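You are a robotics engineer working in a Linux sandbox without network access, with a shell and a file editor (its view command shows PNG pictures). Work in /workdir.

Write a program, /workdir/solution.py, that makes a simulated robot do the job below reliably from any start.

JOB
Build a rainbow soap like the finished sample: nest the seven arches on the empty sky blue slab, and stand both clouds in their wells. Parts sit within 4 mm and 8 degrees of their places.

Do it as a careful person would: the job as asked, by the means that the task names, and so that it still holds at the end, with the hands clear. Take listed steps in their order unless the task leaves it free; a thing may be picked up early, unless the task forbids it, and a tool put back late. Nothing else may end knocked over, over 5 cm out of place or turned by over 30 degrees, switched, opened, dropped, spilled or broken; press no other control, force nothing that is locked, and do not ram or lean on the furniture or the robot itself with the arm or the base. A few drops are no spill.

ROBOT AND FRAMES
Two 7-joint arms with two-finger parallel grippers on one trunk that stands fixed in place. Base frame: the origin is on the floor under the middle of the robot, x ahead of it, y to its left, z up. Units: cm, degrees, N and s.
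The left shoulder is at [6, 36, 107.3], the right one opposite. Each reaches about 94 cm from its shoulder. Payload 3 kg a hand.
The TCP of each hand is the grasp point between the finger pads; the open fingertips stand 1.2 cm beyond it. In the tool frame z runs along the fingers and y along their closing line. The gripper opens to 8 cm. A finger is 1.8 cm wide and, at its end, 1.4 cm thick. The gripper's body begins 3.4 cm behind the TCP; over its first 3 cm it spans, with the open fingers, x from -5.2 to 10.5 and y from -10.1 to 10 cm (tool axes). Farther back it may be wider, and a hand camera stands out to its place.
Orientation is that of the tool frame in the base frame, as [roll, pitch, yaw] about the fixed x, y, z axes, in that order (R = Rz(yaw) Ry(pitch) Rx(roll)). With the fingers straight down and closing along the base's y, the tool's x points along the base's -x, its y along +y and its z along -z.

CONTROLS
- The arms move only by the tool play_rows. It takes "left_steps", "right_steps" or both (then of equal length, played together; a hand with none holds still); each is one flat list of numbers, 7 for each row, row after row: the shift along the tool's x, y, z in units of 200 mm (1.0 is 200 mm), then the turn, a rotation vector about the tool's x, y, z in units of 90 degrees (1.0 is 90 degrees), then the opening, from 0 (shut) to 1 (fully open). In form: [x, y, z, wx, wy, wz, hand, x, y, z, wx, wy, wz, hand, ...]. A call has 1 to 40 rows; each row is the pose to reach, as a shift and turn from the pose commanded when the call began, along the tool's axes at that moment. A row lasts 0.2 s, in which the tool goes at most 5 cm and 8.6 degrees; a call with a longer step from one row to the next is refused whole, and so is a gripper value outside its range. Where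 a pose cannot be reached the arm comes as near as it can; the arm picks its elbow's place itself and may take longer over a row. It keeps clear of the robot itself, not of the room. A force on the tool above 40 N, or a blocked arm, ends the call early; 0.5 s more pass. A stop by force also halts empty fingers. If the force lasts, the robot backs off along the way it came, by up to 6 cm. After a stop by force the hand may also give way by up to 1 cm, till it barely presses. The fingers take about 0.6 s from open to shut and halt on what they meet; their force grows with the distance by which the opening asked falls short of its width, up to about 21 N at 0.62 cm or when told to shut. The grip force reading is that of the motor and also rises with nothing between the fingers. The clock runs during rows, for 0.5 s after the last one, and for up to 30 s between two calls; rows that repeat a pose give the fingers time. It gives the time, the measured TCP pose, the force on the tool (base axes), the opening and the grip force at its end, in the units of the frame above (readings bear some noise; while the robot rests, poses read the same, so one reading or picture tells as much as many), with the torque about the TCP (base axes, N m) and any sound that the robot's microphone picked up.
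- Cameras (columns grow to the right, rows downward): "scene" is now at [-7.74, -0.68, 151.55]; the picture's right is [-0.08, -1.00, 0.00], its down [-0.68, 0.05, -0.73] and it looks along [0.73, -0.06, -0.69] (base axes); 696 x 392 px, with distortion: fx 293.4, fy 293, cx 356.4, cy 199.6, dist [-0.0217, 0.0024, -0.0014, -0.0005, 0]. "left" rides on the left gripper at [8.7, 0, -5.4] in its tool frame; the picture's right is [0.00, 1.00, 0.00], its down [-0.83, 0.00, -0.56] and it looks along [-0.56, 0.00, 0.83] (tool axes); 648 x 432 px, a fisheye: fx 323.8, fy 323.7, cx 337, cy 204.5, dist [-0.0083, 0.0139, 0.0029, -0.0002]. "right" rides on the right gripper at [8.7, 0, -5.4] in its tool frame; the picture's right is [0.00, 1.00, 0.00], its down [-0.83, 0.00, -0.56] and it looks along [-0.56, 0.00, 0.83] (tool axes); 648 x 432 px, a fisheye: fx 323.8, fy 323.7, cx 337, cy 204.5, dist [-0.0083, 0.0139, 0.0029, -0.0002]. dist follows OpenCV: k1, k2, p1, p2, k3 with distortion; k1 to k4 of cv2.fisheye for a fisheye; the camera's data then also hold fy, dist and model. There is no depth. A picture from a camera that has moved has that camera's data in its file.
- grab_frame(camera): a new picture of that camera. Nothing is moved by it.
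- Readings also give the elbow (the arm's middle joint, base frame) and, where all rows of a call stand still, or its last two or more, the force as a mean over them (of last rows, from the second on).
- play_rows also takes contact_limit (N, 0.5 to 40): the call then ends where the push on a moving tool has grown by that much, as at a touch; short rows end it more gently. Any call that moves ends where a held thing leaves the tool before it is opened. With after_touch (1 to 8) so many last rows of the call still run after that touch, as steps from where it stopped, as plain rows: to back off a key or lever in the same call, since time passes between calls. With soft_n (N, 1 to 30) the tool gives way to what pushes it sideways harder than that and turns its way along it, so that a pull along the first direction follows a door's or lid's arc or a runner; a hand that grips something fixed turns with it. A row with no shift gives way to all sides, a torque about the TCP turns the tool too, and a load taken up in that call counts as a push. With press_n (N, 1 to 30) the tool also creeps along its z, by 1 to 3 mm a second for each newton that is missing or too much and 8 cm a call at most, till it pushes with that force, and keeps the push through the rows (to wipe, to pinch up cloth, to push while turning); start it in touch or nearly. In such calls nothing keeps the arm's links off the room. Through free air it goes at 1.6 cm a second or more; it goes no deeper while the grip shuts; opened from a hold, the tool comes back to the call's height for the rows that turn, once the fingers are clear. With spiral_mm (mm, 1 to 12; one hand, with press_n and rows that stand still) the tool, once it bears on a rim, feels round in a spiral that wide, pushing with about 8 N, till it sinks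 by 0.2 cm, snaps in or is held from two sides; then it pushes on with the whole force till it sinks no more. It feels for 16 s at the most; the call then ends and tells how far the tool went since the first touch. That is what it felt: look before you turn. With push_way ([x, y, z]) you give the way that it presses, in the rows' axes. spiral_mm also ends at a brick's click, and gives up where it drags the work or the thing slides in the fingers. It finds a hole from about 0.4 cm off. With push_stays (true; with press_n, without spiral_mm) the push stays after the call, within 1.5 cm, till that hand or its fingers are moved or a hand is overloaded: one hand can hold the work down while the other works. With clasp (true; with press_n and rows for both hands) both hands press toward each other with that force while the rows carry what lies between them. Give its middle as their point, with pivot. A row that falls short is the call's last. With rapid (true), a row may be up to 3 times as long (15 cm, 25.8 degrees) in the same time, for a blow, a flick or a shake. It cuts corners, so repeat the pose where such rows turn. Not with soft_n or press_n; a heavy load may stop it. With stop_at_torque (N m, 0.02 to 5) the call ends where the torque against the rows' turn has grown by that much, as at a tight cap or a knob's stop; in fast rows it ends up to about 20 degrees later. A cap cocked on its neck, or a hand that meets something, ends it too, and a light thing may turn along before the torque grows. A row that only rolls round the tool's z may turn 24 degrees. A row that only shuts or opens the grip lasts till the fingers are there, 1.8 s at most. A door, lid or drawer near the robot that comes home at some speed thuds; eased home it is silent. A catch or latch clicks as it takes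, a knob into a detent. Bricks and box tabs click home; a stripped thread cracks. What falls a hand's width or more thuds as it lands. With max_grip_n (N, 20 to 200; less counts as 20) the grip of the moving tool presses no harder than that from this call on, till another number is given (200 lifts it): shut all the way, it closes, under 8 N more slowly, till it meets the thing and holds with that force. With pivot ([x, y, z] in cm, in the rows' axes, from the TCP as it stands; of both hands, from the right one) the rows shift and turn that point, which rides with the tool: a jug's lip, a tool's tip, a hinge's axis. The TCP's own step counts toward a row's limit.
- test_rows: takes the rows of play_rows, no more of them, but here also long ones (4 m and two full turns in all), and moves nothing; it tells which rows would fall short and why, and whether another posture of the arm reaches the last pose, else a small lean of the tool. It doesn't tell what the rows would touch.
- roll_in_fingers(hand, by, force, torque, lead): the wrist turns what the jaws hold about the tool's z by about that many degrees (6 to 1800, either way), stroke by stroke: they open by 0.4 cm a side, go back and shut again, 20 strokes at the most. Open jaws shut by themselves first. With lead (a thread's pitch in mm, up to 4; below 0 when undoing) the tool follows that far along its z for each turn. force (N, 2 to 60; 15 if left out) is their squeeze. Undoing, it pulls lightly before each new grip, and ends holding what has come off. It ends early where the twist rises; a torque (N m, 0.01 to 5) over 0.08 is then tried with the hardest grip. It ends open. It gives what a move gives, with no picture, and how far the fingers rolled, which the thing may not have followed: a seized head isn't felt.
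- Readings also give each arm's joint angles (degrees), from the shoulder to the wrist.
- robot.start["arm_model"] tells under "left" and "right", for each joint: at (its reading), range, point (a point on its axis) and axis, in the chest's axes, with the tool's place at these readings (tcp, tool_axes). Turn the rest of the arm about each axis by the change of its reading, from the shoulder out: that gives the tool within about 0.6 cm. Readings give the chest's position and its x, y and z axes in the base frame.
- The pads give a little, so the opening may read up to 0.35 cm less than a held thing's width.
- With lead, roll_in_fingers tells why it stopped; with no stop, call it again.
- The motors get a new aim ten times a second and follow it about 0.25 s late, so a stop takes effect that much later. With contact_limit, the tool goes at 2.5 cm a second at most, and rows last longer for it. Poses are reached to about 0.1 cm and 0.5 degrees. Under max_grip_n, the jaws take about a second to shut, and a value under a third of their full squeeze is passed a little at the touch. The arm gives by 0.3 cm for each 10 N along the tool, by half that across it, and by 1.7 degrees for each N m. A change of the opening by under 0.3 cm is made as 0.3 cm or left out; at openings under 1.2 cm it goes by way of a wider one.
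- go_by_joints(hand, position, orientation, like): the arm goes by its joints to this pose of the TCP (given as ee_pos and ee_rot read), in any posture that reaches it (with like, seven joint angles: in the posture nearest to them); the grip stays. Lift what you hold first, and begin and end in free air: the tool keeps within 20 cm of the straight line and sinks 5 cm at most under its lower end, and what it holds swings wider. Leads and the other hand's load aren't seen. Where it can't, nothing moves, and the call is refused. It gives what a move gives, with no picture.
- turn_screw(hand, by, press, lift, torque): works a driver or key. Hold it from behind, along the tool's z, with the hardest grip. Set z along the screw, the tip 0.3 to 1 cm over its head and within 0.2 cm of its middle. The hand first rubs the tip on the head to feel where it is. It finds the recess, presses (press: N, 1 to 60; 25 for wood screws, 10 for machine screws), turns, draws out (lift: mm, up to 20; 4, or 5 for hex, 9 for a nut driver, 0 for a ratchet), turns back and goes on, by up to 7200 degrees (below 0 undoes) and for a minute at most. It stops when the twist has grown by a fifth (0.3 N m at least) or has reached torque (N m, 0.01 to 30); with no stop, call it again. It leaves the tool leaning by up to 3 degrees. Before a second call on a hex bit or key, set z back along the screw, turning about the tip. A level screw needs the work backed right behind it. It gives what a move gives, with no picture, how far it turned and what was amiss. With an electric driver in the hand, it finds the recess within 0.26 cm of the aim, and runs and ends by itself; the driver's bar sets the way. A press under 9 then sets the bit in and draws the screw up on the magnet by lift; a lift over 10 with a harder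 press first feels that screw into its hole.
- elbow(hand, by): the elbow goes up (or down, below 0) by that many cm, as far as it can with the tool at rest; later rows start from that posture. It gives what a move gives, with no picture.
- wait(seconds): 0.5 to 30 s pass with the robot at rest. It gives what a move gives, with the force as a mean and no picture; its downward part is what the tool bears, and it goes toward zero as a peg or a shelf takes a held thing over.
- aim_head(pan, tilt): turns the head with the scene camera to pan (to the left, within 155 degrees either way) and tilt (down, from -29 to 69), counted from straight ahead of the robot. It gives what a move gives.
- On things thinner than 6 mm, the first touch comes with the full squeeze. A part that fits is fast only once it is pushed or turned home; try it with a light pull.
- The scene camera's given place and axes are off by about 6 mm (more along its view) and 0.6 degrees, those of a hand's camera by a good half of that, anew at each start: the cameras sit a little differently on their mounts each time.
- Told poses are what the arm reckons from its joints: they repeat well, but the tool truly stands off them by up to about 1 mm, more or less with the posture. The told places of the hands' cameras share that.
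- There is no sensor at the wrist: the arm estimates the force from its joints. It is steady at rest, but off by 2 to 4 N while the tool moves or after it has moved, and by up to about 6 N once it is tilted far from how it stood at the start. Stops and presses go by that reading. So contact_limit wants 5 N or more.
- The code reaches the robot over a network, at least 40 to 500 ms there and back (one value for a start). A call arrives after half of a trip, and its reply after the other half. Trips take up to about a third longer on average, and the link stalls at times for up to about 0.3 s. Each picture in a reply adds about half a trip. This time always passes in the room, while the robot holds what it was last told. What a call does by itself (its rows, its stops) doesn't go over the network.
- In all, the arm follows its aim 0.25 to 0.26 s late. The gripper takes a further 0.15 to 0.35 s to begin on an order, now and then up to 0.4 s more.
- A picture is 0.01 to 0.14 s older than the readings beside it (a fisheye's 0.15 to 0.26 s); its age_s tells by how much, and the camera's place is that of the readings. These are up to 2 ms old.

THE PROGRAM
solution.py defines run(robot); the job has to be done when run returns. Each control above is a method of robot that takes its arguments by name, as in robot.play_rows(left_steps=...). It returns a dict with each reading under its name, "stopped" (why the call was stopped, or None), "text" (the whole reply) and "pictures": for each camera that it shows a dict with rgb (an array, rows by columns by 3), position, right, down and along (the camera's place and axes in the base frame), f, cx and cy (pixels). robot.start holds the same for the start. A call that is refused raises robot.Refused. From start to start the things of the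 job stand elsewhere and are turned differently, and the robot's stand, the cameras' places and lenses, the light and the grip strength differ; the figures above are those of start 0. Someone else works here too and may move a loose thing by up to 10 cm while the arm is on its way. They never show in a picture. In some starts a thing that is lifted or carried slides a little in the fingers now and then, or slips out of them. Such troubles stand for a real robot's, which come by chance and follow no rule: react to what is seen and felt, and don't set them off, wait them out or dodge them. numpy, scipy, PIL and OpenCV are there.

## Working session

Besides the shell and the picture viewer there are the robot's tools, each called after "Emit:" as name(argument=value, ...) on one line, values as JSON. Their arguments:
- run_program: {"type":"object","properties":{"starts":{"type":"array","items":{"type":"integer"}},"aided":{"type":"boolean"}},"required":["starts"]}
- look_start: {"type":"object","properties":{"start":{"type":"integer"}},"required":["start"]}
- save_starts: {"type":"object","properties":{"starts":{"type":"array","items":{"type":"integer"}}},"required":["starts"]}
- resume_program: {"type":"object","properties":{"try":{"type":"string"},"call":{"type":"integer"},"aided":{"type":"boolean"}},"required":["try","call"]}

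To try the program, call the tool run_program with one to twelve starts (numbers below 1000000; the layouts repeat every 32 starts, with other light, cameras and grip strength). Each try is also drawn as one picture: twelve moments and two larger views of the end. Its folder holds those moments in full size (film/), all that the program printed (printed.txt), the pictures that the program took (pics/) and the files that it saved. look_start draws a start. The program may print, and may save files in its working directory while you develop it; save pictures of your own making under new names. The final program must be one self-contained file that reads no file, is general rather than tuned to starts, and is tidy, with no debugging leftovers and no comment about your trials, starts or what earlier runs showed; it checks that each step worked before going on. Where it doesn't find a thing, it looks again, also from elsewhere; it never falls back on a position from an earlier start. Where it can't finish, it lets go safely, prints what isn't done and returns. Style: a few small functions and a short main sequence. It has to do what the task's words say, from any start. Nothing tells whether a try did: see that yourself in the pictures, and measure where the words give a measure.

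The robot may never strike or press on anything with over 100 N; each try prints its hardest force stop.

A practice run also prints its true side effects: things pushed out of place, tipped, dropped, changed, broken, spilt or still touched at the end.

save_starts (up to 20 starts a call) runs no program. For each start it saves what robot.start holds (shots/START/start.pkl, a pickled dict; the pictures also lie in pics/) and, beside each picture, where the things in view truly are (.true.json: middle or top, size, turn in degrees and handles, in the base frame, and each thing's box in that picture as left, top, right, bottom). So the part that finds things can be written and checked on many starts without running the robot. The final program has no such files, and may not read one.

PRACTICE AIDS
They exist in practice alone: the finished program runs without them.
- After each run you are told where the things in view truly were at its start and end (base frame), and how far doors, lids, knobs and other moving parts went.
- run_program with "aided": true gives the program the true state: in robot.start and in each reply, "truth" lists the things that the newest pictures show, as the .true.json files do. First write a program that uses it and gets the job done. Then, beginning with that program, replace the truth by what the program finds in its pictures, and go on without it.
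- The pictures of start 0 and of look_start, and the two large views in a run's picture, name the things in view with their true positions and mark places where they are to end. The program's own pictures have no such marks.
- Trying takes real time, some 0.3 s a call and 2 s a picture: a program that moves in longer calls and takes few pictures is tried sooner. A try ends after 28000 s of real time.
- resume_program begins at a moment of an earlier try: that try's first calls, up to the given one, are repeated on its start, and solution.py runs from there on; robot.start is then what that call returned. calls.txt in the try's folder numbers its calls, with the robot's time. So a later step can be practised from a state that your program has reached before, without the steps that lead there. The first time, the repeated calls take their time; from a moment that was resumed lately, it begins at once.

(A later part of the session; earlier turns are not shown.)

```bash
cd /workdir && cat src/c_arm.py src/d_bench.py
```

```text
# ---------------------------------------------------------------- moving

class Trouble(Exception):
    """A step did not work out."""


class Arm:
    def __init__(self, robot, side):
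        self.robot, self.side, self.sign = robot, side, 1 if side == "left" else -1
        self.shoulder = np.add(robot.start["chest position"], (6, 36 * self.sign, 0))
        self.load = self.held = self.hold = None    # the part in the fingers, its pose in the tool frame, its grip
        self.read(robot.start)
        self.aim, self.opening, self.balance = self.pose, OPEN, np.ones(3)
        self.rest = pointing_down(self.shoulder + (38, 4 * self.sign, 2), 0)
        picture = robot.start["pictures"][side]
        axes = Rotation.from_matrix(np.transpose([picture[key] for key in ("right", "down", "along")]))
        self.mount = inv(self.pose) @ frame(picture["position"], axes.as_rotvec(degrees=True))
        self.first_view = View(self, picture)

    def read(self, reply):
        turn = Rotation.from_euler("xyz", reply[self.side + "_ee_rot"], degrees=True)
        self.pose = frame(reply[self.side + "_ee_pos"], turn.as_rotvec(degrees=True))
        self.width = reply[self.side + "_gripper_width"]
        if self.load:
            self.load.pose = self.pose @ self.held

    def look(self):
        return View(self, self.robot.grab_frame(camera=self.side)["pictures"][self.side])

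    def heading(self, pose):
        """The tool's yaw, counted on from the middle of the wrist's range, and that middle."""
        middle = direction(self.shoulder, pose[:3, 3])[1] - 45 * self.sign
        return middle + (np.degrees(np.arctan2(-pose[0, 1], pose[1, 1])) - middle + 180) % 360 - 180, middle

    def slack(self, pose):
        """By how much the pose lies within reach."""
        wrist = pose[:3, 3] - WRIST_BACK * pose[:3, 2] - self.shoulder
        along = wrist @ pose[:3, 2]
        stretch = np.hypot(along, np.sqrt(wrist @ wrist - along ** 2) - WRIST_ASIDE)
        return min(ARM_LENGTH - stretch, (WRIST_ROLL - abs(np.subtract(*self.heading(pose)))) / 5)

    def line(self, start, end, step):
        """Poses along a straight line, turning the way that keeps the wrist within its range."""
        first, last = self.heading(start)[0], self.heading(end)[0]
        lean = frame(turn=-first * Z) @ start
        tilt = offset(lean, frame(turn=-last * Z) @ end)[3:]
        count = int(max(norm(end[:3, 3] - start[:3, 3]) / step, (abs(last - first) + norm(tilt)) / 8)) + 1
        for share in np.arange(1, count + 1) / count:
            pose = frame(turn=(first + share * (last - first)) * Z) @ lean @ frame(turn=share * tilt)
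            pose[:3, 3] = start[:3, 3] + share * (end[:3, 3] - start[:3, 3])
            yield pose

    def play(self, poses, **options):
        """Play one row for each pose. Tells whether the tool got to the last one."""
        rows = [np.r_[offset(self.aim, pose) / (20, 20, 20, 90, 90, 90), self.opening / OPEN] for pose in poses]
        reply = self.robot.play_rows(**{self.side + "_steps": np.ravel(rows).tolist()}, max_grip_n=20, **options)
        self.read(reply)
        error = offset(poses[-1], self.pose)
        arrived = not reply["stopped"] and norm(error[:3]) < 0.6 and norm(error[3:]) < 3
        self.aim = poses[-1] if arrived else self.pose
        if self.load and ("left the tool" in str(reply["stopped"]) or self.width < self.hold.width - 0.6):
            part, self.load = self.load, None
            part.lose()
            raise Trouble(f"the {part.name} slipped out of the fingers")
        return arrived

    def move(self, *waypoints, step=3, **options):
        poses = [pose for ends in zip((self.aim, *waypoints), waypoints) for pose in self.line(*ends, step)]
        poses += poses[-1:] * 2
        return all(self.play(poses[first:first + 20], **options) for first in range(0, len(poses), 20))

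    def settle(self):
        """In free air the tool stands at its aim; if it does not, a stop has changed the aim."""
        error = offset(self.aim, self.pose)
        log("settle", self.load or Thing("", None, None), norm(error[:3]), None, None, error) if norm(error[:3]) > 0.13 or norm(error[3:]) > 0.35 else None
        if norm(error[:3]) > 0.17 or norm(error[3:]) > 0.5:
            self.aim = self.pose

    def ease(self, *waypoints, step=0.5, limit=TOUCH):
        """Move slowly, and stop at a touch."""
        if not self.move(*waypoints, step=step, contact_limit=limit):
            raise Trouble(f"the {self.side} hand was stopped on its way")

    def grip(self, opening):
        self.opening = min(opening, OPEN)
        self.play([self.aim] * 2)

    def let_go(self):
        """Open a little, and draw the fingers back."""
        self.load = None
        self.grip(self.hold.width + LET_GO)
        self.ease(self.aim @ frame(-2 * Z))


# ---------------------------------------------------------------- the table and what is on it

SURVEYS = ((64, -18, 2, -15), (70, -17, -7, -8), (60, -2, -3, -12))     # from the shoulder; lean
CLUTTER_HEIGHT = 4.8                            # taken for anything on the table that is not soap


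class Bench:
    def __init__(self, robot):
        self.arms = [Arm(robot, side) for side in ("right", "left")]
        self.parts = [Part(colour, RECESS) for colour in RADII] + [Part("white", well) for well in WELLS]
        self.slab = Thing("slab", "sky", slab_shape())
        self.sample = Thing("sample", "sky", soap_shape(self.parts))
        self.table = self.clutter = self.room = self.headroom = None

    def things(self):
        return [self.sample, self.slab, *(part for part in self.parts[::-1] if not part.placed)]

    def others(self, *these):
        return [thing for thing in self.things() if thing.pose is not None and thing not in these]

    def missing(self):
        return [thing for thing in self.things() if thing.pose is None]

    def placed(self):
        return [part for part in self.parts if part.placed]

    def mark(self, part, placed):
        part.placed = placed
        self.slab.shape = soap_shape(self.placed())

    def free_arms(self, spot):
        """The arms with empty fingers, the one nearest to the spot last."""
        return sorted((arm for arm in self.arms if not arm.load), key=lambda arm: -norm(arm.shoulder - spot))

    def room_at(self, points):
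        """How far these points all lie from clutter and from the table's edge."""
        cells = np.clip((points[:, :2] - GRID[0, 0, :2]) / CELL + 0.5, 0, np.subtract(self.room.shape, 1)).astype(int)
        return self.room[cells[:, 0], cells[:, 1]].min()

    def above(self, arm, tool):
        """The tool pose, raised if need be so that hand and load pass over the finished soap."""
        lowest = apply(tool, hand_shape(OPEN).points)[:, 2].min()
        if arm.load:
            lowest = min(lowest, apply(tool @ arm.held, arm.load.shape.points)[:, 2].min())
        return raised(tool, max(0, self.table + FLOOR + RADII["red"] + 1 - lowest)) if self.table else tool

    def park(self, arm):
        if norm(offset(arm.aim, arm.rest)[:3]) > 1:
            arm.move(self.above(arm, arm.aim), arm.rest)

    def travel(self, arm, goal):
        """Go over to above the goal, once the other arm is out of the way."""
        self.park(self.arms[1 - self.arms.index(arm)])
        if not arm.move(self.above(arm, arm.aim), self.above(arm, goal)):
            raise Trouble(f"the {arm.side} hand did not get there")
        arm.settle()

    def look_around(self, arm, middle):
        """Three views of a spot, from near by."""
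        way, yaw = direction(arm.shoulder, middle)
        spot = middle - way * max(2, norm((middle - arm.shoulder)[:2]) - 77)
        views = []
        for turn in (-75, 0, 75):
            self.travel(arm, pointing_down((*spot[:2], self.table + 13), yaw + turn))
            views.append(arm.look())
        return views


# ---------------------------------------------------------------- finding things

def survey(bench):
    """Look down on the table, from more and more places, until nothing is missing."""
    views, found = [], []
    for ahead, aside, up, lean in SURVEYS:
        for arm in sorted(bench.arms, key=lambda arm: arm.aim[2, 3]):
            arm.move(bench.above(arm, arm.aim), pointing_down(arm.shoulder + (ahead, aside * arm.sign, up), 0, lean))
        views += [arm.look() for arm in bench.arms]
        if bench.table is None:
            get_bearings(bench, views)
        forget_moved(bench, views, [thing for thing in bench.others() if thing not in found])
        found += [thing for thing in bench.missing() if search(bench, thing, views)]
        if not bench.missing():
            break
    if bench.slab.pose is None:
        raise Trouble("the empty slab was not found")
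    if bench.slab in found:
        inspect_slab(bench)
    for part in bench.missing():
        if part is not bench.sample:
            seek(bench, part, views)
    map_clutter(bench, views)


def get_bearings(bench, views):
    for view in views:
        balance_white(view)
        find_pads([view, view.arm.first_view])
        calibrate([view, view.arm.first_view])
    bench.table = find_level(views) - 1.2
    views += [arm.first_view for arm in bench.arms]


def forget_moved(bench, views, things):
    """Forget the places of those things that should be in plain sight and are not."""
    for thing in things:
        seen, share = colour_share(thing, views, bench.others(thing))
        log("share", thing, share, None, views[0], (round(seen, 2),)) if seen > 0.3 and share < 0.7 else None
        if seen > 0.4 and share < 0.25 and not any(arm.load is thing for arm in bench.arms):
            thing.lose()


def search(bench, thing, views):
    """Find a thing that stands on the table and shows well. The sample is known by its red arch."""
    others, table = bench.others(), bench.table
    if thing is bench.sample:
        red = bench.parts[len(RADII) - 1]
        arches = [match(red, spot, views, others, STANDING) for spot in seeds(red, views, others, table + FLOOR)]
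        poses = [(quality, pose @ facing @ inv(red.seat)) for (quality, pose), facing in product(arches, FACINGS)]
        fits = [(quality * colour_share(thing.at(pose), views)[1], pose) for quality, pose in poses]
    else:
        freedom = STANDING if thing is bench.slab else LEVEL
        fits = [match(thing, spot, views, others, freedom) for spot in seeds(thing, views, others, table)]
    quality, pose = best_of(fits)
    log("search", thing, quality, pose, None, sorted(round(float(q), 2) for q, _ in fits)[-3:-1])
    if quality > (SURE if thing in bench.parts and (thing.was_lost or not thing.radius) else GOOD):
        thing.pose = pose
        bench.table = pose[2, 3] if thing is bench.slab else table
    return thing.pose is not None


def seek(bench, part, views):
    """Look closely at the likeliest spots for a part that may have fallen, even onto the slab."""
    others = bench.others()

    def matches(views, spots, freedom):
        return [match(part, spot + RIM * Z * bench.slab.covers(spot), views, others, freedom, True) for spot in spots]

    guesses = matches(views, seeds(part, views, others, bench.table), LEVEL)
    for _, guess in sorted((guess for guess in guesses if guess[0] > 0.2), key=lambda guess: -guess[0])[:3]:
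        middle = np.r_[part.at(guess).middle()[:2], bench.table]
        near = bench.look_around(bench.free_arms(middle)[-1], middle)
        spots = [spot for spot in seeds(part, near, others, bench.table) if norm(spot - middle) < 6]
        quality, pose = best_of(matches(near, [middle, *spots[:1]], LEVEL))
        if quality < SURE:
            quality, pose = best_of([(quality, pose), *matches(near, [middle, *spots[:1]], LOOSE)])
        log("seek", part, quality, pose, near[1], (round(_, 2),))
        if quality > 0.55:
            part.pose = pose
            return


def inspect_slab(bench):
    """Look at the slab from near by: which way it faces, how high the table is, how the cameras sit."""
    slab, guess, levels = bench.slab, bench.slab.pose, []
    for arm in bench.free_arms(slab.middle()):
        slab.pose = None
        views = bench.look_around(arm, guess[:3, 3])
        quality, guess = best_of(fit(slab.at(guess @ facing), views, bench.others(), STANDING) for facing in FACINGS)
        if quality < GOOD:
            raise Trouble("the slab is not where it was")
        slab.pose = guess
        calibrate(views, slab, bench.others(slab))
        levels.append(slab.pose[2, 3])
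        log("inspect", slab, quality, slab.pose, views[1], arm.side)
    for thing in bench.others(slab):
        thing.pose = raised(thing.pose, np.mean(levels) - bench.table)
    bench.table = slab.pose[2, 3] = np.mean(levels)


def map_clutter(bench, views):
    """Note where the table is free, and where it is covered by other things than soap."""
    def cover(cells):
        return cv2.fillConvexPoly(np.zeros(GRID.shape[:2], np.uint8), cv2.convexHull(np.int32(cells[:, ::-1] + 0.5)), 1)

    def trimmed(cells, size):
        return cv2.morphologyEx(np.uint8(cells), cv2.MORPH_OPEN, np.ones((size, size)))

    wooden, shown = np.sum([colour_map(view, "wood", bench.table) for view in views], 0)
    top, bare = cover(np.argwhere(trimmed((wooden == shown) & (shown > 1), 8))), wooden > 0
    for thing in bench.others(*(arm.load for arm in bench.arms)):
        bare |= maximum_filter(cover((thing.points()[:, :2] - GRID[0, 0, :2]) / CELL), 5) > 0
    clutter = trimmed(~bare, 4)
    bench.room, bench.headroom = (CELL * cv2.distanceTransform(free, cv2.DIST_L2, 5)
                                  for free in (top * (1 - clutter), 1 - top * clutter))
    bench.clutter = GRID[::2, ::2][clutter[::2, ::2] > 0] + (bench.table + CLUTTER_HEIGHT) * Z


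def locate(bench, thing, view, least=GOOD):
    """Measure a thing anew in a view from near by."""
    quality, pose = fit(thing, [view], bench.others(thing))
    log("locate", thing, quality, pose, view)
    if quality < least:
        thing.lose()
        raise Trouble(f"the {thing.name} is not where it was")
    thing.pose = pose


def check_neighbours(bench, view, *these):
    """Make sure, once for each, that no thing near the hand has been moved."""
    near = [thing for thing in bench.others(*these) if norm((thing.middle() - view.tool[:3, 3])[:2]) < 20 and not thing.was_lost]
    forget_moved(bench, [view], near)
    for thing in near:
        if thing.pose is None:
            raise Trouble(f"the {thing.name} has been moved")
```

```bash
cd /workdir && cat src/e_plan.py src/f_work.py
```

```text
# ---------------------------------------------------------------- planning

# A way to move a part: by which arm and grip, and which way round it is at the start and at the goal.
Route = namedtuple("Route", "risk arm grip start_facing goal_facing")


def risk(bench, arm, tool, opening, others, margin=0.6):
    """How near the hand comes to the end of its reach or to things; infinite if it is too near."""
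    hand = Thing("hand", None, hand_shape(opening), tool)
    if arm.slack(tool) < margin or hand.points()[:, 2].min() < bench.table - 0.1:
        return np.inf
    gap = hand.gap(others)
    near = bench.clutter[norm(bench.clutter - tool[:3, 3], axis=1) < 14]
    clutter = hand.shape.distance(apply(inv(tool), near)).min(initial=1)
    return np.inf if gap < 0.1 else 3 * max(0, 0.6 - gap) + max(0, 0.3 - clutter) + 0.5 / arm.slack(tool)


def safest_facing(bench, arm, poses, grasp, opening, others, margin=0.6):
    """The risk of holding a part at all these poses, and the way round that makes it least."""
    risks = [max(risk(bench, arm, pose @ facing @ grasp, opening, others, margin) for pose in poses) for facing in FACINGS]
    return min(risks), FACINGS[np.argmin(risks)]


def seating(part, slab, arm):
    """The most tilted and the last pose of the part on its way in."""
    way = part.way_in(apply(inv(slab), arm.shoulder))
    return [slab @ way[1], slab @ way[-1]]


def routes(bench, part, start, goal=None):
    """The ways to take the part in one grip from start to a goal, or else to its seat; the best first."""
    found, others = [], bench.others(part)
    for arm, grip in product(bench.arms, part.grips if goal is None else part.grips + part.other_grips):
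        taking, start_facing = safest_facing(bench, arm, [start], grip.pose, grip.width + SPARE, others)
        if taking < np.inf:
            goals = seating(part, bench.slab.pose, arm) if goal is None else [goal]
            leaving, goal_facing = safest_facing(bench, arm, goals, grip.tilt @ grip.pose, grip.width + LET_GO, others)
            found.append(Route(taking + leaving + grip.cost, arm, grip, start_facing, goal_facing))
    return sorted((route for route in found if route.risk < np.inf), key=lambda route: route.risk)


def free_spots(bench, part, avoid=()):
    """Spots of bare table with room for the part; first those in easy reach and far from clutter."""
    cells = bench.room[::5, ::5] > part.foot[0] + 1.5
    spots, others = GRID[::5, ::5][cells] + bench.table * Z, [*bench.others(part), *avoid]
    far = np.max([norm(spots - arm.shoulder, axis=1) for arm in bench.arms], 0)
    crowded = np.maximum(0, 14 - bench.headroom[::5, ::5][cells])
    for spot in spots[np.argsort(np.maximum(far, 70) + 2 * crowded + 0.3 * norm(spots - part.middle(), axis=1))]:
        if not any(other.covers(spot) for other in others):
            poses = [frame(spot, yaw * Z) for yaw in (90, 0, 45, 135)]
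            yield from (pose for pose in poses if part.at(pose).gap(others) > 2.4)


def within_reach(bench, pose, margin):
    """Whether every part could be seated, were the slab at this pose."""
    for count, part in enumerate(bench.parts):
        others = [Thing("soap", None, soap_shape(bench.parts[:count]), pose), *bench.others(bench.slab, *bench.parts)]
        if all(safest_facing(bench, arm, seating(part, pose, arm), grip.pose, grip.width + LET_GO, others, margin)[0] == np.inf
               for grip, arm in product(part.grips, bench.arms)):
            return False
    return True


def plan_pull(bench):
    """The shortest pull that brings all seats within reach and keeps the slab off the sample and the clutter."""
    slab = bench.slab
    ways = [direction(slab.middle(), arm.shoulder)[0] for arm in bench.arms] + [-X]
    for length, way in product(range(2, 16), ways):
        swept = [slab.at(frame(step * way) @ slab.pose) for step in range(1, length + 1)]
        if (min(thing.gap(bench.others(slab, *bench.parts)) for thing in swept) > 1 and bench.room_at(swept[-1].points()) > 0.5
                and within_reach(bench, swept[-1].pose, 1.8)):
            return length * way, swept
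    raise Trouble("the slab cannot be brought within reach")


def plan_hook(bench, pull):
    """The arm and the tool pose that put both fingertips into the slab's recess for this pull."""
    slab, hooks = bench.slab, []
    others = bench.others(slab)
    for arm, yaw, lean in product(bench.arms, (90, -90), LEANS):
        tips = pointing_down((0, RECESS[1], FLOOR + 0.08 + 0.9 * abs(np.sin(np.radians(lean)))), yaw, lean)
        tool = slab.pose @ tips @ frame(-TIP * Z)
        worst = max(risk(bench, arm, frame(share * pull) @ tool, HOOK, others) for share in (0, 0.5, 1))
        hooks.append((-worst - abs(abs(lean) - 15) / 40, arm, inv(slab.pose) @ tool))
    safety, arm, hook = best_of(hooks)
    if safety == -np.inf:
        raise Trouble("the fingers cannot reach the slab's recess")
    return arm, hook


# ---------------------------------------------------------------- handling

def take(bench, part, route):
    """Pick the part up, measuring it from above and again just over it."""
    arm, grip = route.arm, route.grip
    part.pose, part.tries = part.pose @ route.start_facing, part.tries + 1
    arm.grip(grip.width + SPARE)
    bench.travel(arm, part.pose @ grip.pose)
    view = arm.look()
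    locate(bench, part, view)
    check_neighbours(bench, view, part)
    if risk(bench, arm, part.pose @ grip.pose, arm.opening, bench.others(part), 0.3) == np.inf:
        raise Trouble(f"the {part.name} needs another grip")
    clearance = part.points()[:, 2].max() + 1.2 - apply(part.pose @ grip.pose, TIP * Z)[2]
    arm.ease(bench.above(arm, part.pose @ grip.pose), raised(part.pose @ grip.pose, clearance))
    locate(bench, part, arm.look(), 0.28)
    arm.ease(raised(part.pose @ grip.pose, clearance - 0.8), part.pose @ grip.pose)
    arm.grip(0)
    if abs(arm.width - grip.width + 0.1) > 0.4:
        arm.grip(grip.width + SPARE)
        raise Trouble(f"the fingers missed the {part.name}")
    off = offset(grip.pose, inv(part.pose) @ arm.pose) * (1, 0, 1, 0, 1, 0)     # the pads square the rest up
    arm.load, arm.held, arm.hold = part, inv(grip.pose @ frame(off[:3], off[3:])), grip
    log("taken", part, 0, arm.pose @ arm.held, None, (arm.side, arm.width))


def check_load(bench, arm, view):
    """Measure how far the part has slid in the fingers."""
    part, axes = arm.load, arm.pose[:3, :3]
    freedom = (0.5, 0.05, 0.5, 0.5, 0 if part.radius else 3, 0.5)
    quality, pose = best_of(fit(part, [view], bench.others(part), freedom, reaches, axes)
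                            for reaches in ((0.4, 0.2, 0.1, 0), (1.2, 0.8, 0.4, 0.2, 0.1, 0)))
    slid = (pose - part.pose)[:3, 3] @ axes * (1, 0, 1)
    log("load", part, quality, pose, view, np.r_[slid, offset(part.pose, pose)[3:]])
    if quality > GOOD:
        arm.held = frame(slid) @ arm.held
        part.pose = arm.pose @ arm.held


def seat(bench, arm, facing):
    """Set the held part into its seat, let go and see that it sits."""
    part, slab = arm.load, bench.slab

    def tool(pose):
        return slab.pose @ pose @ facing @ inv(arm.held)

    def look():
        view = arm.look()
        check_load(bench, arm, view)
        locate(bench, slab, view)
        return view

    bench.travel(arm, tool(part.seat))
    check_neighbours(bench, look(), part, slab)
    arm.ease(bench.above(arm, tool(part.seat)), tool(part.seat @ frame((0, 0 if part.radius else -0.3, 2.2))))
    look()
    path = [tool(pose) for pose in part.way_in(apply(inv(slab.pose), arm.shoulder))]
    arm.ease(path[0])
    arm.ease(*(pose for pose in path[1:] for _ in range(3)), step=0.3)
    log("seated", part, 0, part.pose, None, offset(path[-1], arm.pose))
    arm.let_go()
    view = arm.look()
    locate(bench, slab, view, 0.28)
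    verify(bench, part, [view], 0.12 if part.tries < 3 else 0.25)


def verify(bench, part, views, highest):
    """Mark the part as placed if it is seen to sit in its seat."""
    bench.mark(part, False)
    place = bench.slab.pose @ part.seat
    freedom = (0.5, 0.5, 0.3, 5, 0 if part.radius else 3, 5)
    quality, pose = fit(part.at(place), views, bench.others(part), freedom, axes=place[:3, :3])
    error = offset(place, pose)
    log("verify", part, quality, pose, views[0], error)
    part.pose = pose
    if quality < GOOD:
        part.lose()
    if quality < GOOD or error[2] > highest or norm(error[:2]) > 0.35 or norm(error[3:]) > 6:
        raise Trouble(f"the {part.name} does not sit in its seat")
    bench.mark(part, True)


def set_down(bench, arm, goal):
    """Stand the held part on the table."""
    bench.travel(arm, goal @ arm.hold.tilt @ inv(arm.held))
    check_load(bench, arm, arm.look())
    tool = goal @ arm.hold.tilt @ inv(arm.held)
    arm.move(bench.above(arm, tool), tool, step=0.5, contact_limit=TOUCH)
    arm.load.pose = goal
    arm.let_go()


def put_aside(bench):
    """Empty the fingers, if they hold a part, onto a free spot."""
    for arm in [arm for arm in bench.arms if arm.load]:
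        part, grasp = arm.load, arm.hold.tilt @ inv(arm.held)
        goals = [spot @ rest @ facing for spot in islice(free_spots(bench, part), 40)
                 for rest, facing in product((frame(), part.on_face), FACINGS)]
        risks = [risk(bench, arm, goal @ grasp, arm.hold.width + LET_GO, bench.others(part)) for goal in goals]
        if min(risks, default=np.inf) == np.inf:
            raise Trouble(f"there is no free spot for the {part.name}")
        set_down(bench, arm, goals[np.argmin(risks)])


def shift(bench, part, avoid=()):
    """Move the part to a free spot, upright if it can be done in one grip. Tells whether it was moved."""
    spots = list(islice(free_spots(bench, part, avoid), 60))
    lying = [frame(spot[:3, 3], -90 * Z) @ part.on_face for spot in spots if part.pose[2, 2] < 0.7]
    for goal in spots + [goal for goal in lying if part.at(goal).gap([*bench.others(part), *avoid]) > 2.4]:
        ways = routes(bench, part, part.pose, goal)
        if ways and (avoid or goal[2, 2] < 0.7 or routes(bench, part, goal)):
            route = choose(part, ways)
            log("shift", part, len(ways), goal, None, (round(route.risk, 2), route.arm.side))
            take(bench, part, route)
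            set_down(bench, route.arm, goal @ route.goal_facing)
            return True
    return False


def choose(part, ways):
    """The best route, or the next ones once it has been tried twice."""
    return ways[part.tries // 2 % len(ways)]


def pull_slab(bench):
    """Clear the way, hook two fingertips into the recess and draw the empty slab nearer."""
    slab = bench.slab
    pull, swept = plan_pull(bench)
    log("pull", slab, 0, None, None, pull)
    for part in bench.parts:
        if part.pose is not None and part.gap(swept) < 2.2 and not shift(bench, part, swept):
            raise Trouble(f"the {part.name} is in the slab's way")
    arm, hook = plan_hook(bench, pull)
    arm.grip(HOOK)
    bench.travel(arm, slab.pose @ hook)
    locate(bench, slab, arm.look())
    arm.ease(bench.above(arm, slab.pose @ hook), slab.pose @ hook)
    goal, slab.pose = frame(pull) @ slab.pose, None
    arm.ease(frame(pull * (1 + 0.8 / norm(pull))) @ arm.aim, step=0.4, limit=2 * TOUCH)
    slab.pose = goal
    arm.ease(frame(-0.3 * pull / norm(pull)) @ arm.aim, raised(arm.aim, 4))
    locate(bench, slab, arm.look())


def make_way(bench, part):
    """Shift the part, or else the neighbour that is most in the hand's way."""
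    hand = Thing("hand", None, hand_shape(OPEN), pointing_down(part.middle() + TIP * Z, direction(0, part.pose[:3, 0])[1]))
    neighbours = sorted((other for other in bench.others(part) if other in bench.parts), key=lambda other: hand.gap([other]))
    if not shift(bench, part) and not any(shift(bench, other, [hand]) for other in neighbours[:3]):
        raise Trouble(f"there is no way to bring the {part.name} to its seat")


def add(bench, part):
    """Bring one part to its seat, by way of a free spot if need be."""
    if part.pose is None:
        raise Trouble(f"the {part.name} was not found")
    for _ in range(5):
        ways = routes(bench, part, part.pose)
        log("routes", part, len(ways), None, None, [(round(float(r.risk), 2), r.arm.side, round(r.grip.cost * 40)) for r in ways[:2]])
        if ways:
            route = choose(part, ways)
            take(bench, part, route)
            return seat(bench, route.arm, route.goal_facing)
        make_way(bench, part)
    raise Trouble(f"there is no way to bring the {part.name} to its seat")


def review(bench):
    """Look the soap over. The outermost arch can only sit well if those within it do."""
    placed, slab = bench.placed(), bench.slab
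    if placed:
        views = bench.look_around(bench.free_arms(slab.middle())[-1], slab.middle())
        quality, slab.pose = fit(slab, views, bench.others(slab))
        if quality < GOOD:
            slab.pose = None
            raise Trouble("the slab is not where it was")
        for part in placed[:len(RADII)][-1:] + placed[len(RADII):]:
            verify(bench, part, views, 0.25)


def build(bench):
    """Take stock, add whatever is still lacking, and look the result over."""
    survey(bench)
    put_aside(bench)
    review(bench)
    if not bench.placed() and not within_reach(bench, bench.slab.pose, 1):
        pull_slab(bench)
    for part in bench.parts:
        if not part.placed:
            add(bench, part)
    review(bench)


def leave(bench):
    """Lower and release what is still held, clear the hands and tell what is not done."""
    for arm in bench.arms:
        with suppress(Trouble):
            if arm.load:
                drop = arm.load.points()[:, 2].min() - bench.table
                arm.move(raised(arm.aim, -drop), step=0.5, contact_limit=TOUCH)
                arm.let_go()
        bench.park(arm)
    for part in bench.parts:
        if not part.placed:
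            print(f"Not done: the {part.name} is not in its place.")


def run(robot):
    bench = Bench(robot)
    for _ in range(ATTEMPTS):
        try:
            build(bench)
            break
        except (Trouble, robot.Refused) as trouble:
            print(f"Trouble: {trouble}.")
    leave(bench)
```

```bash
cd /workdir && cat src/b_vision.py tail.py mk.sh exp_pull.py; ls runs; ls runs/014*
```

```text
# ---------------------------------------------------------------- seeing

CELL = 0.4
GRID = np.stack(np.meshgrid(np.arange(35, 115, CELL), np.arange(-60, 60, CELL), 0, indexing="ij"), -1)[:, :, 0]
# How freely a fit may shift and turn a thing.
LEVEL, STANDING, LOOSE = (2, 2, 0, 0, 0, 30), (2, 2, 1, 0, 0, 30), (2, 2, 1, 15, 15, 30)
GOOD, SURE = 0.42, 0.8                          # shares of edges that agree in a true fit, and in no false one


class View:
    """One picture of a hand camera, with the tool pose and the opening at which it was taken."""

    def __init__(self, arm, picture):
        self.arm, self.lens, self.tool, self.opening = arm, picture, arm.pose, arm.width
        self.rgb = cv2.GaussianBlur(np.float32(picture["rgb"]) / 255, (0, 0), 0.8)
        self.hand = Thing("hand", None, hand_shape(self.opening, with_camera=False), self.tool)

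    def camera(self):
        return self.tool @ self.arm.mount

    def project(self, points, camera=None):
        local = apply(inv(self.camera() if camera is None else camera), points)
        aside = norm(local[..., :2], axis=-1, keepdims=True) + 1e-9
        angle = np.arctan2(aside, local[..., 2:])
        bent = angle * np.polyval([*self.lens["dist"][3::-1], 1], angle ** 2)
        return local[..., :2] / aside * bent * (self.lens["f"], self.lens["fy"]) + (self.lens["cx"], self.lens["cy"])

    def shows(self, pixels, margin=4):
        height, width = self.rgb.shape[:2]
        in_circle = norm(pixels - (self.lens["cx"], self.lens["cy"]), axis=-1) < 1.02 * self.lens["f"]
        return in_circle & ((pixels > margin) & (pixels < (width - margin, height - margin))).all(-1)

    def masked(self, pixels):
        """Which of the pixels lie level with the fingers, or beyond them."""
        return pixels[..., 1] > self.project(np.array([1, 0, TIP]), self.arm.mount)[1]

    def read(self, pixels):
        """The colours at a table of pixels."""
        return cv2.remap(self.rgb, np.float32(pixels), None, cv2.INTER_LINEAR, borderMode=cv2.BORDER_REPLICATE)

    def sees(self, points, others=()):
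        """Which of the points lie in the picture and clear of the hand and the other things."""
        seen = self.shows(self.project(points))
        for other in (self.hand, *others):
            seen[seen] = ~other.hides(points[seen], self.camera()[:3, 3], 0.12)
        return seen

    def has_colour(self, colour, pixels):
        balanced = self.read(pixels) * np.float32(self.arm.balance)
        hue, saturation, _ = cv2.split(cv2.cvtColor(balanced, cv2.COLOR_RGB2HSV))
        low, high, palest, deepest = COLOURS[colour]
        found = ((hue - low) % 360 <= high - low) & (saturation >= palest) & (saturation <= deepest)
        return found | (saturation < 0.08) if colour == "white" else found


class Outline:
    """The edges of a thing that a view should show, each paired with the edge found near it."""

    def __init__(self, view, thing, others, reach):
        self.view, edges = view, thing.shape.edges
        eye = view.camera()[:3, 3]
        sight = apply(inv(thing.pose), eye) - edges[:, 0]
        facing = np.einsum("nij,nj->ni", edges[:, 3:], sight) / norm(sight, axis=1, keepdims=True)
        edges = edges[np.where(edges[:, 4].any(1), facing.prod(1) < 0, facing[:, 0] > 0.2)]
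        edges = edges[~thing.hides(apply(thing.pose, edges[:, 0]), eye, -0.06)]
        self.whole = len(edges)
        if thing.colour:
            edges = edges[view.sees(apply(thing.pose, edges[:, 0]), others)]
        self.count, self.points, self.sure = len(edges), edges[:, 0], np.zeros(0, bool)
        self.normals = self.targets = np.zeros((0, 2))
        self.reach = max(2.5, round(reach * view.lens["f"] / norm(sight, axis=1).mean()))
        if self.count:
            self.search(thing, edges)

    def search(self, thing, edges):
        """Look along each edge's normal for a step in colour, best one from the thing's own."""
        pixels, ahead, inner = (self.view.project(apply(thing.pose, edges[:, 0] + step))
                                for step in (0, 0.02 * edges[:, 1], 0.02 * edges[:, 2]))
        normals = (ahead - pixels)[:, ::-1] * (1, -1)
        normals *= np.sign(((pixels - inner) * normals).sum(1, keepdims=True))
        normals /= norm(normals, axis=1, keepdims=True) + 1e-9
        way = np.arange(-self.reach - 2.5, self.reach + 2.6, 0.5)
        probes = pixels[:, None] + way[:, None] * normals[:, None]
        colours, dark = self.view.read(probes), ~edges[:, 4].any(1, keepdims=True)
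        change = colours[:, 2:] - colours[:, :-2]
        strength = np.where(dark, change.sum(2) / 3 ** 0.5, norm(change, axis=2))
        own = self.view.has_colour(thing.colour or "white", probes)
        if thing.colour == "sky":                         # its sides are grey in the shade
            own |= self.view.has_colour("white", probes)
        darker = (colours[:, 10:].sum(2) < 0.7 * colours[:, :-10].sum(2)) & (thing.colour == "white")
        sure = dark | (maximum_filter(own, (1, 5))[:, :-10] & (maximum_filter(~own, (1, 5))[:, 10:] | darker))
        peaks = (strength[:, 4:-4] >= strength[:, 3:-5]) & (strength[:, 4:-4] > strength[:, 5:-3])
        score = peaks * strength[:, 4:-4] * np.exp(-0.5 * (way[5:-5] / self.reach) ** 2) * np.where(sure, 1, 0.2)
        best, rows = score.argmax(1), np.arange(len(edges))
        before, peak, after = (strength[rows, best + k] for k in (3, 4, 5))
        where = way[best + 5] + 0.25 * (after - before) / np.maximum(2 * peak - before - after, 1e-6)
        found = score[rows, best] > 0.01
        self.points, self.normals, self.sure = self.points[found], normals[found], sure[rows, best][found]
        self.targets = (pixels + where[:, None] * normals)[found]

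    def misfit(self, pose, camera=None):
        """How far the edges, with the thing at this pose, stand outside those found; 3 is the reach."""
        pixels = self.view.project(apply(pose, self.points), camera)
        return ((pixels - self.targets) * self.normals).sum(1) * 3 / self.reach


def solve(misfit, prior, freedom):
    """Robust least squares for a small step; freedom is the spread allowed about the prior."""
    freedom = np.asarray(freedom, float)
    free, step = np.flatnonzero(freedom), np.zeros(len(freedom))
    errors, stiffness = misfit(step), freedom[free] ** -2
    slopes = np.array([misfit(0.01 * unit) - errors for unit in np.eye(len(step))[free]]).T / 0.01
    for _ in range(5):
        weighted = slopes.T / (1 + (errors + slopes @ step[free]) ** 2)
        step[free] = np.linalg.solve(weighted @ slopes + np.diag(stiffness), stiffness * prior[free] - weighted @ errors)
    return step


def fit(thing, views, others=(), freedom=LEVEL, reaches=(0.8, 0.4, 0.2, 0.1, 0), axes=np.eye(3)):
    """Fit the thing's outline to the views. Gives the share of its edges that agree, and the pose."""
    pose, total = thing.pose, np.zeros(6)
    for reach in reaches:
        outlines = [Outline(view, thing.at(pose), others, reach) for view in views]
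        step = solve(lambda s: np.hstack([line.misfit(nudged(pose, s, axes)) for line in outlines]), -total, freedom)
        pose, total = nudged(pose, step, axes), total + step
    agreeing = sum((line.sure & (np.abs(line.misfit(pose)) < 1.8)).sum() for line in outlines)
    return agreeing / max(sum(line.count for line in outlines), 0.3 * outlines[0].whole), pose


def find_pads(views):
    """A first camera mount: the shift that puts the pads' borders on steps from dark to light."""
    arm, shifts, score = views[0].arm, np.array(list(product(np.arange(-1, 1.01, 0.1), repeat=3))), 0
    for view in views:
        edges = pads_shape(view.opening).edges
        pixels = (view.project(edges[:, 0] + depth * edges[:, 2] - shifts[:, None], arm.mount) for depth in (-0.15, 0.15))
        outer, inner = (view.read(at).mean(2) + 0.05 for at in pixels)
        score += np.clip(np.log(outer / inner), -0.3, 0.3).mean(1)
    arm.mount = frame(shifts[score.argmax()]) @ arm.mount


def calibrate(views, slab=None, others=()):
    """Refine an arm's camera mount from its finger pads and, if given, from the slab."""
    arm, total = views[0].arm, np.zeros(12)
    freedom = (0.3,) * 3 + (0.1,) * 3 + ((1, 1, 1, 0, 0, 5) if slab else (0,) * 6)
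    for reach in (0.2, 0.1, 0, 0):
        pads = [Outline(view, Thing("pads", None, pads_shape(view.opening), view.tool), [], reach) for view in views]
        slabs = [Outline(view, slab, others, 2 * reach) for view in views if slab]

        def misfit(step):
            mount = nudged(arm.mount, step[:6])
            return np.hstack([line.misfit(np.eye(4), mount) for line in pads]
                             + [line.misfit(nudged(slab.pose, step[6:]), line.view.tool @ mount) for line in slabs])

        step = solve(misfit, -total, freedom)
        arm.mount, total = nudged(arm.mount, step[:6]), total + step
        if slab:
            slab.pose = nudged(slab.pose, step[6:])


def balance_white(view):
    """Set the arm's colour gains so that the table top comes out as WOOD."""
    pixels = view.project(GRID + (view.tool[2, 3] - 30) * Z)
    wooden = view.read(pixels)[view.has_colour("wooden", pixels) & view.shows(pixels)] + 0.01
    if len(wooden):
        view.arm.balance = WOOD / np.median(wooden / wooden[:, :1], 0)


def colour_map(view, colour, height):
    """Where the view shows this colour on the level GRID at that height, and where it shows anything."""
    pixels = view.project(GRID + height * Z)
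    shown = view.shows(pixels) & ~view.masked(pixels)
    weight = view.read(pixels).min(2) if colour == "white" else 1       # the floor is pale too, but darker
    return weight * (view.has_colour(colour, pixels) & shown), shown


def find_level(views):
    """The height at which two views agree best on where the soap's colours lie."""
    def agreement(height):
        maps = np.array([[colour_map(view, colour, height)[0] for colour in (*RADII, "sky")] for view in views])
        return (maps.all(0).sum((1, 2)) / (maps.any(0).sum((1, 2)) + 1)).sum()

    rough = max(np.arange(55, 96, 2), key=agreement)
    return max(rough + np.arange(-1.5, 2, 0.5), key=agreement)


def seeds(thing, views, others, level):
    """Spots on the table that show a patch of the thing's colour and size, and no twin of it."""
    found, shown = np.sum([colour_map(view, thing.colour, level + thing.shape.middle[2]) for view in views], 0)
    share, size = found / np.maximum(shown, 1), 0.4 * thing.shape.radius / CELL
    blobs = gaussian_filter(share, size) - gaussian_filter(share, 2 * size)
    peaks = (blobs == maximum_filter(blobs, 2 * size)) & (blobs > 0.04)
    twins = [other for other in others if other.name in (thing.name, "sample")]
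    spots = GRID[peaks][np.argsort(-blobs[peaks])] + level * Z
    return [spot for spot in spots if not any(twin.covers(spot) for twin in twins)][:12 if thing.colour == "white" else 3]


def match(thing, spot, views, others, freedom, fallen=False):
    """The best fit of the thing near a spot, standing at any yaw or, if it may have fallen, lying."""
    views = sorted(views, key=lambda view: norm(view.camera()[:3, 3] - spot) + 99 * ~view.sees(spot[None] + Z)[0])
    starts = [frame(spot, yaw * Z) for yaw in range(0, 180, 30)]
    starts += [frame(spot, yaw * Z) @ thing.on_face for yaw in range(0, 360, 30) if fallen]
    _, pose = best_of(fit(thing.at(start), views[:2], others, freedom, (1.5, 0.8, 0.4)) for start in starts)
    found = thing.at(fit(thing.at(pose), views[:2 + fallen], others, freedom)[1])
    qualities = [fit(found, [view], others, (0.2, 0.2, 0, 0, 0, 1), (0.4, 0.2, 0))[0] for view in views[:2 + fallen]]
    return np.mean(qualities) * (found.gap(others) > -0.5), found.pose


def colour_share(thing, views, others=()):
    """How much of the thing the views show, and how much of that has the thing's colour."""
    edges = thing.shape.edges[thing.shape.edges[:, 4].any(1)][::3]
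    points, whole, found = apply(thing.pose, edges[:, 0] + 0.15 * edges[:, 2]), 0, []
    for view in views:
        near_side = points[~thing.hides(points, view.camera()[:3, 3], -0.25)]
        whole = max(whole, len(near_side))
        found += list(view.has_colour(thing.colour, view.project(near_side)[None])[0][view.sees(near_side, others)])
    return len(found) / whole, sum(found) / max(len(found), 20)


# ================= development only
import pickle as _pickle, time as _time
_L = dict(views=[], log=[], truth=[], t0=_time.process_time(), time=0)
_T = []
_print = print
def print(*a):
    s = ' '.join(map(str, a)); _T.append('%5.0f ## ' % _L['time'] + s); _print('%.0f' % _L['time'], s[:150])
def _f(a): return '[' + ' '.join('%.2f' % v for v in a) + ']'
def log(tag, thing, quality, pose, view=None, extra=None):
    s = '%5.0f %s %s q%.2f' % (_L['time'], tag, thing.name, quality)
    if pose is not None:
        c = apply(pose, np.array([0, 0, 1.1 if thing.name == 'slab' else thing.shape.middle[2]])); y = np.degrees(np.arctan2(pose[1, 0], pose[0, 0]))
        s += ' %s %.1f' % (_f(pose[:3, 3]), y)
        key = dict(slab='slab', sample='finished', cloud='cloud').get(thing.name, thing.colour + ' soap arch')
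        T = [t for t in _L['truth'] if key in t['name']]
        if T and tag != 'seated':
            t = min(T, key=lambda t: norm(t['centre'] - c))
            s += ' err %s %.1f tilt %s' % (_f(c - t['centre']), (y - t['yaw'] + 90) % 180 - 90, t['tilt'])
    if extra is not None: s += ' ' + (_f(extra) if isinstance(extra, np.ndarray) else str(extra))
    if view is not None: s += ' v%d' % view.n
    _T.append(s)
    _L['log'].append((tag, thing.name, quality, pose, getattr(view, 'n', None)))
class _Robot:
    def __init__(s, r): s.r = r; s.start = r.start; s.Refused = r.Refused
    def __getattr__(s, k):
        def f(**a):
            r = getattr(s.r, k)(**a)
            if r.get('truth') and k == 'grab_frame':
                names = {t['name'] for t in r['truth']}
                _L['truth'] = [t for t in _L['truth'] if t['name'] not in names] + r['truth']
            _L['time'] = r.get('time', _L['time'])
            if k == 'play_rows':
                side = 'left' if 'left_steps' in a else 'right'; _L['force'] = np.array(r[side + '_ft_force'])
                if 'contact_limit' in a and norm(_L['force']) > 6: _T.append('%5.0f force %s' % (_L['time'], _f(_L['force'])))
            if r.get('stopped'): print('   STOP', r['stopped'][:75], _f(_L['force']))
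            for line in r.get('text', '').split('\n'):
                if 'sound' in line or 'reach' in line: print('   TEXT', line[:200])
            return r
        return f
_look = Arm.look
def _look2(arm):
    v = _look(arm); v.n = len(_L['views'])
    _L['views'].append(dict(side=arm.side, tool=v.tool, opening=v.opening, mount=arm.mount, balance=arm.balance, truth=_L['truth'], held=arm.held if arm.load else None, load=arm.load and arm.load.name,
                            lens={k: (cv2.imencode('.png', x)[1] if k == 'rgb' else x) for k, x in v.lens.items()}))
    return v
Arm.look = _look2
_run = run
def run(robot):
    try:
        _run(_Robot(robot))
    finally:
        print('cpu', round(_time.process_time() - _L['t0']))
        open('log.txt', 'w').write('\n'.join(_T) + '\n')
        _pickle.dump(dict(views=_L['views'], log=_L['log']), open('log.pkl', 'wb'))
#!/bin/bash
cd /workdir; cat src/*.py tail.py > solution.py; python3 -m pyflakes solution.py 2>/dev/null; python3 -c "import ast;ast.parse(open('solution.py').read())"


def run(robot):
    bench = Bench(robot); survey(bench); slab = bench.slab
    pull, swept = plan_pull(bench)
    for part in bench.parts:
        if part.gap(swept) < 2.2: shift(bench, part, swept)
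    arm, hook = plan_hook(bench, pull)
    print(arm.side, pull, offset(pointing_down((0,0,0),90), hook))
    arm.grip(HOOK)
    bench.travel(arm, slab.pose @ hook)
    locate(bench, slab, arm.look())
    arm.ease(bench.above(arm, slab.pose @ hook), raised(slab.pose @ hook, 1)); print('free', _f(_L['force']))
    arm.ease(slab.pose @ hook); print('in', _f(_L['force']), _f((arm.pose - arm.aim)[:3, 3]))
    arm.look()
    for k in range(10):
        arm.move(frame(0.5 * pull / norm(pull)) @ arm.aim, step=0.4, contact_limit=25)
        print(k, _f(_L['force']), _f((arm.pose - arm.aim)[:3, 3]))
    arm.look()
    arm.move(raised(arm.aim, 4)); print('out', _f(_L['force']))
002_start1
004_start0
005_start0
006_start2
007_start5
008_start5
009_start0
010_start3
011_start12
011_start14
011_start2
011_start4
011_start5
011_start6
012_start10
012_start11
012_start15
012_start5
012_start7
012_start8
013_start13
013_start2
013_start6
014_start20
014_start7
runs/014_start20:
calls.txt
film
film.png
log.pkl
log.txt
pics
printed.txt
solution.py

runs/014_start7:
calls.txt
film
film.png
log.pkl
log.txt
pics
printed.txt
solution.py
```

```bash
cd /workdir && cat runs/014_start7/log.txt; tail -15 runs/014_start7/calls.txt | cut -c1-220; echo; cat runs/014_start20/log.txt; tail -8 runs/014_start20/calls.txt | cut -c1-220; cat sv.py; cat runs/014_start20/printed.txt | tail -20
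```

```text
    6 search sample q0.57 [85.17 6.10 76.07] -90.0 err [-0.03 -0.10 0.05] 0.0 tilt 0 [0.0, 0.36]
    6 search slab q0.76 [83.21 -14.53 76.24] 83.7 err [-0.29 -0.03 0.24] -0.3 tilt 0 [0.16, 0.25]
    6 search cloud q0.94 [84.29 -33.25 76.24] 48.5 err [-0.61 0.15 0.27] -2.5 tilt 0 [0.64, 0.93]
    6 search cloud q0.93 [70.27 12.15 76.24] -7.9 err [-0.13 -0.15 0.27] -1.9 tilt 0 [0.6, 0.64]
    6 search red arch q0.76 [74.45 20.92 76.24] 145.7 err [-0.15 -0.18 0.22] 0.7 tilt 0 []
    6 search orange arch q0.83 [66.97 -16.44 76.24] 92.8 err [-0.33 -0.04 0.19] -0.2 tilt 0 [0.06, 0.11]
    6 search yellow arch q0.66 [69.98 -32.88 76.24] 45.7 err [-0.42 0.12 0.26] -0.3 tilt 0 []
    6 search green arch q0.89 [68.86 -5.56 76.24] 76.1 err [-0.34 0.04 0.23] -1.9 tilt 0 []
    6 search teal arch q0.65 [78.86 -29.50 76.24] 79.9 err [-0.44 0.10 0.20] -3.1 tilt 0 []
    6 search blue arch q0.82 [75.65 -2.48 76.24] 89.9 err [-0.25 -0.08 0.27] -2.1 tilt 0 []
    6 search purple arch q0.80 [75.13 -19.72 76.24] 58.8 err [-0.47 -0.02 0.24] -0.2 tilt 0 []
   46 inspect slab q0.97 [83.64 -14.61 75.95] -96.3 err [0.14 -0.11 -0.05] -0.3 tilt 0 left v3
   65 inspect slab q0.95 [83.54 -14.50 75.97] -96.3 err [0.04 0.00 -0.03] -0.3 tilt 0 right v6
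   65 shift purple arch q2.00 [73.00 -14.00 75.96] 90.0 err [-2.60 5.70 -0.04] 31.0 tilt 0 (np.float64(1.11), 'right')
   72 locate purple arch q0.98 [75.54 -19.69 75.96] 58.5 err [-0.06 0.01 -0.04] -0.5 tilt 0 v8
   72 share blue arch q0.67 (1.0,) v8
   76 locate purple arch q0.93 [75.50 -19.66 75.96] 58.8 err [-0.10 0.04 -0.04] -0.2 tilt 0 v9
   80 ##    STOP stopped in row 1 (right hand): the force on the tool passed its limit at 40 [2.00 1.30 4.30]
   82 ## cpu 27
13 52.9 s play_rows
14 57.6 s play_rows
15 57.8 s grab_frame
16 61.1 s play_rows
17 61.3 s grab_frame
18 64.7 s play_rows
19 64.9 s grab_frame
20 69.0 s play_rows
21 71.9 s play_rows
22 72.2 s grab_frame
23 75.9 s play_rows
24 76.0 s grab_frame
25 78.3 s play_rows
26 80.4 s play_rows
27 81.8 s play_rows

    6 search sample q0.58 [80.88 22.75 75.71] -88.5 err [0.28 -0.05 -0.32] 1.5 tilt 0 [0.0, 0.38]
    6 search slab q0.64 [79.54 -0.42 76.11] 97.6 err [-0.16 0.08 0.11] 0.6 tilt 0 [0.13, 0.2]
    6 search cloud q0.95 [69.64 13.35 76.11] 139.7 err [-0.06 -0.05 0.14] -0.3 tilt 0 [0.49, 0.84]
    6 search cloud q0.84 [72.57 9.23 76.11] 177.8 err [-0.13 0.03 0.14] -2.2 tilt 0 [0.46, 0.49]
    6 search red arch q0.68 [64.18 20.71 76.11] 88.6 err [-0.12 0.11 0.09] 0.6 tilt 0 []
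    6 search orange arch q0.90 [67.34 -4.01 76.11] 96.8 err [-0.16 -0.01 0.06] -0.2 tilt 0 [0.06, 0.17]
    6 search yellow arch q0.79 [64.91 -18.79 76.11] 80.8 err [-0.09 0.01 0.13] -0.2 tilt 0 []
    6 search green arch q0.71 [63.49 7.41 76.11] 82.1 err [-0.11 0.11 0.10] 1.1 tilt 0 []
    6 search teal arch q0.86 [76.77 -14.39 76.11] 132.4 err [-0.13 0.11 0.07] -0.6 tilt 0 []
    6 search blue arch q0.73 [74.06 36.34 76.11] 101.8 err [-0.04 0.04 0.14] -0.2 tilt 0 []
    6 search purple arch q0.87 [83.30 -18.46 76.11] 175.0 err [-0.20 0.04 0.11] 0.0 tilt 0 []
   46 inspect slab q0.93 [79.68 -0.57 76.04] -82.7 err [-0.02 -0.07 0.04] 0.3 tilt 0 left v3
   66 inspect slab q0.99 [79.63 -0.41 75.96] -82.5 err [-0.07 0.09 -0.04] 0.5 tilt 0 right v6
   66 shift cloud q10.00 [69.00 6.00 76.00] 90.0 err [-3.70 -3.20 0.03] -90.0 tilt 0 (np.float64(0.11), 'left')
   81 locate cloud q0.99 [72.69 9.11 76.00] 179.8 err [-0.01 -0.09 0.03] -0.2 tilt 0 v8
   85 locate cloud q0.98 [72.67 9.11 76.00] 179.7 err [-0.03 -0.09 0.03] -0.3 tilt 0 v9
   90 taken cloud q0.00 [72.63 9.11 76.00] 179.8 err [-0.07 -0.09 0.03] -0.2 tilt 0 ('left', 3.9)
   91 ##    STOP stopped in row 6 (left hand): the held thing left the tool; the commanded p [0.50 0.40 1.00]
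   91 ## cpu 29
23 76.6 s play_rows
24 81.3 s play_rows
25 81.5 s grab_frame
26 84.7 s play_rows
27 84.9 s grab_frame
28 87.6 s play_rows
29 89.5 s play_rows
30 91.3 s play_rows
# usage: sv.py cols scale run:n,n,n run:n ...
from dev import *
ims=[]
for a in sys.argv[3:]:
    d,ns=a.split(':'); r=Run(d)
    for n in eval(f'[{ns}]'):
        T=r.things(n); ims.append(draw(r.view(n),T,T,k=float(sys.argv[2])))
grid(ims,int(sys.argv[1]))
  File "solution.py", line 1147, in run
    if part.gap(swept) < 2.2: shift(bench, part, swept)
                              ~~~~~^^^^^^^^^^^^^^^^^^^^
  File "solution.py", line 1039, in shift
    set_down(bench, route.arm, goal @ route.goal_facing)
    ~~~~~~~~^^^^^^^^^^^^^^^^^^^^^^^^^^^^^^^^^^^^^^^^^^^^
  File "solution.py", line 1009, in set_down
    bench.travel(arm, goal @ arm.hold.tilt @ inv(arm.held))
    ~~~~~~~~~~~~^^^^^^^^^^^^^^^^^^^^^^^^^^^^^^^^^^^^^^^^^^^
  File "solution.py", line 682, in travel
    if not arm.move(self.above(arm, arm.aim), self.above(arm, goal)):
           ~~~~~~~~^^^^^^^^^^^^^^^^^^^^^^^^^^^^^^^^^^^^^^^^^^^^^^^^^
  File "solution.py", line 604, in move
    return all(self.play(poses[first:first + 20], **options) for first in range(0, len(poses), 20))
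  File "solution.py", line 604, in <genexpr>
    return all(self.play(poses[first:first + 20], **options) for first in range(0, len(poses), 20))
               ~~~~~~~~~^^^^^^^^^^^^^^^^^^^^^^^^^^^^^^^^^^^^
  File "solution.py", line 598, in play
    raise Trouble(f"the {part.name} slipped out of the fingers")
<run_path>.Trouble: the cloud slipped out of the fingers
```

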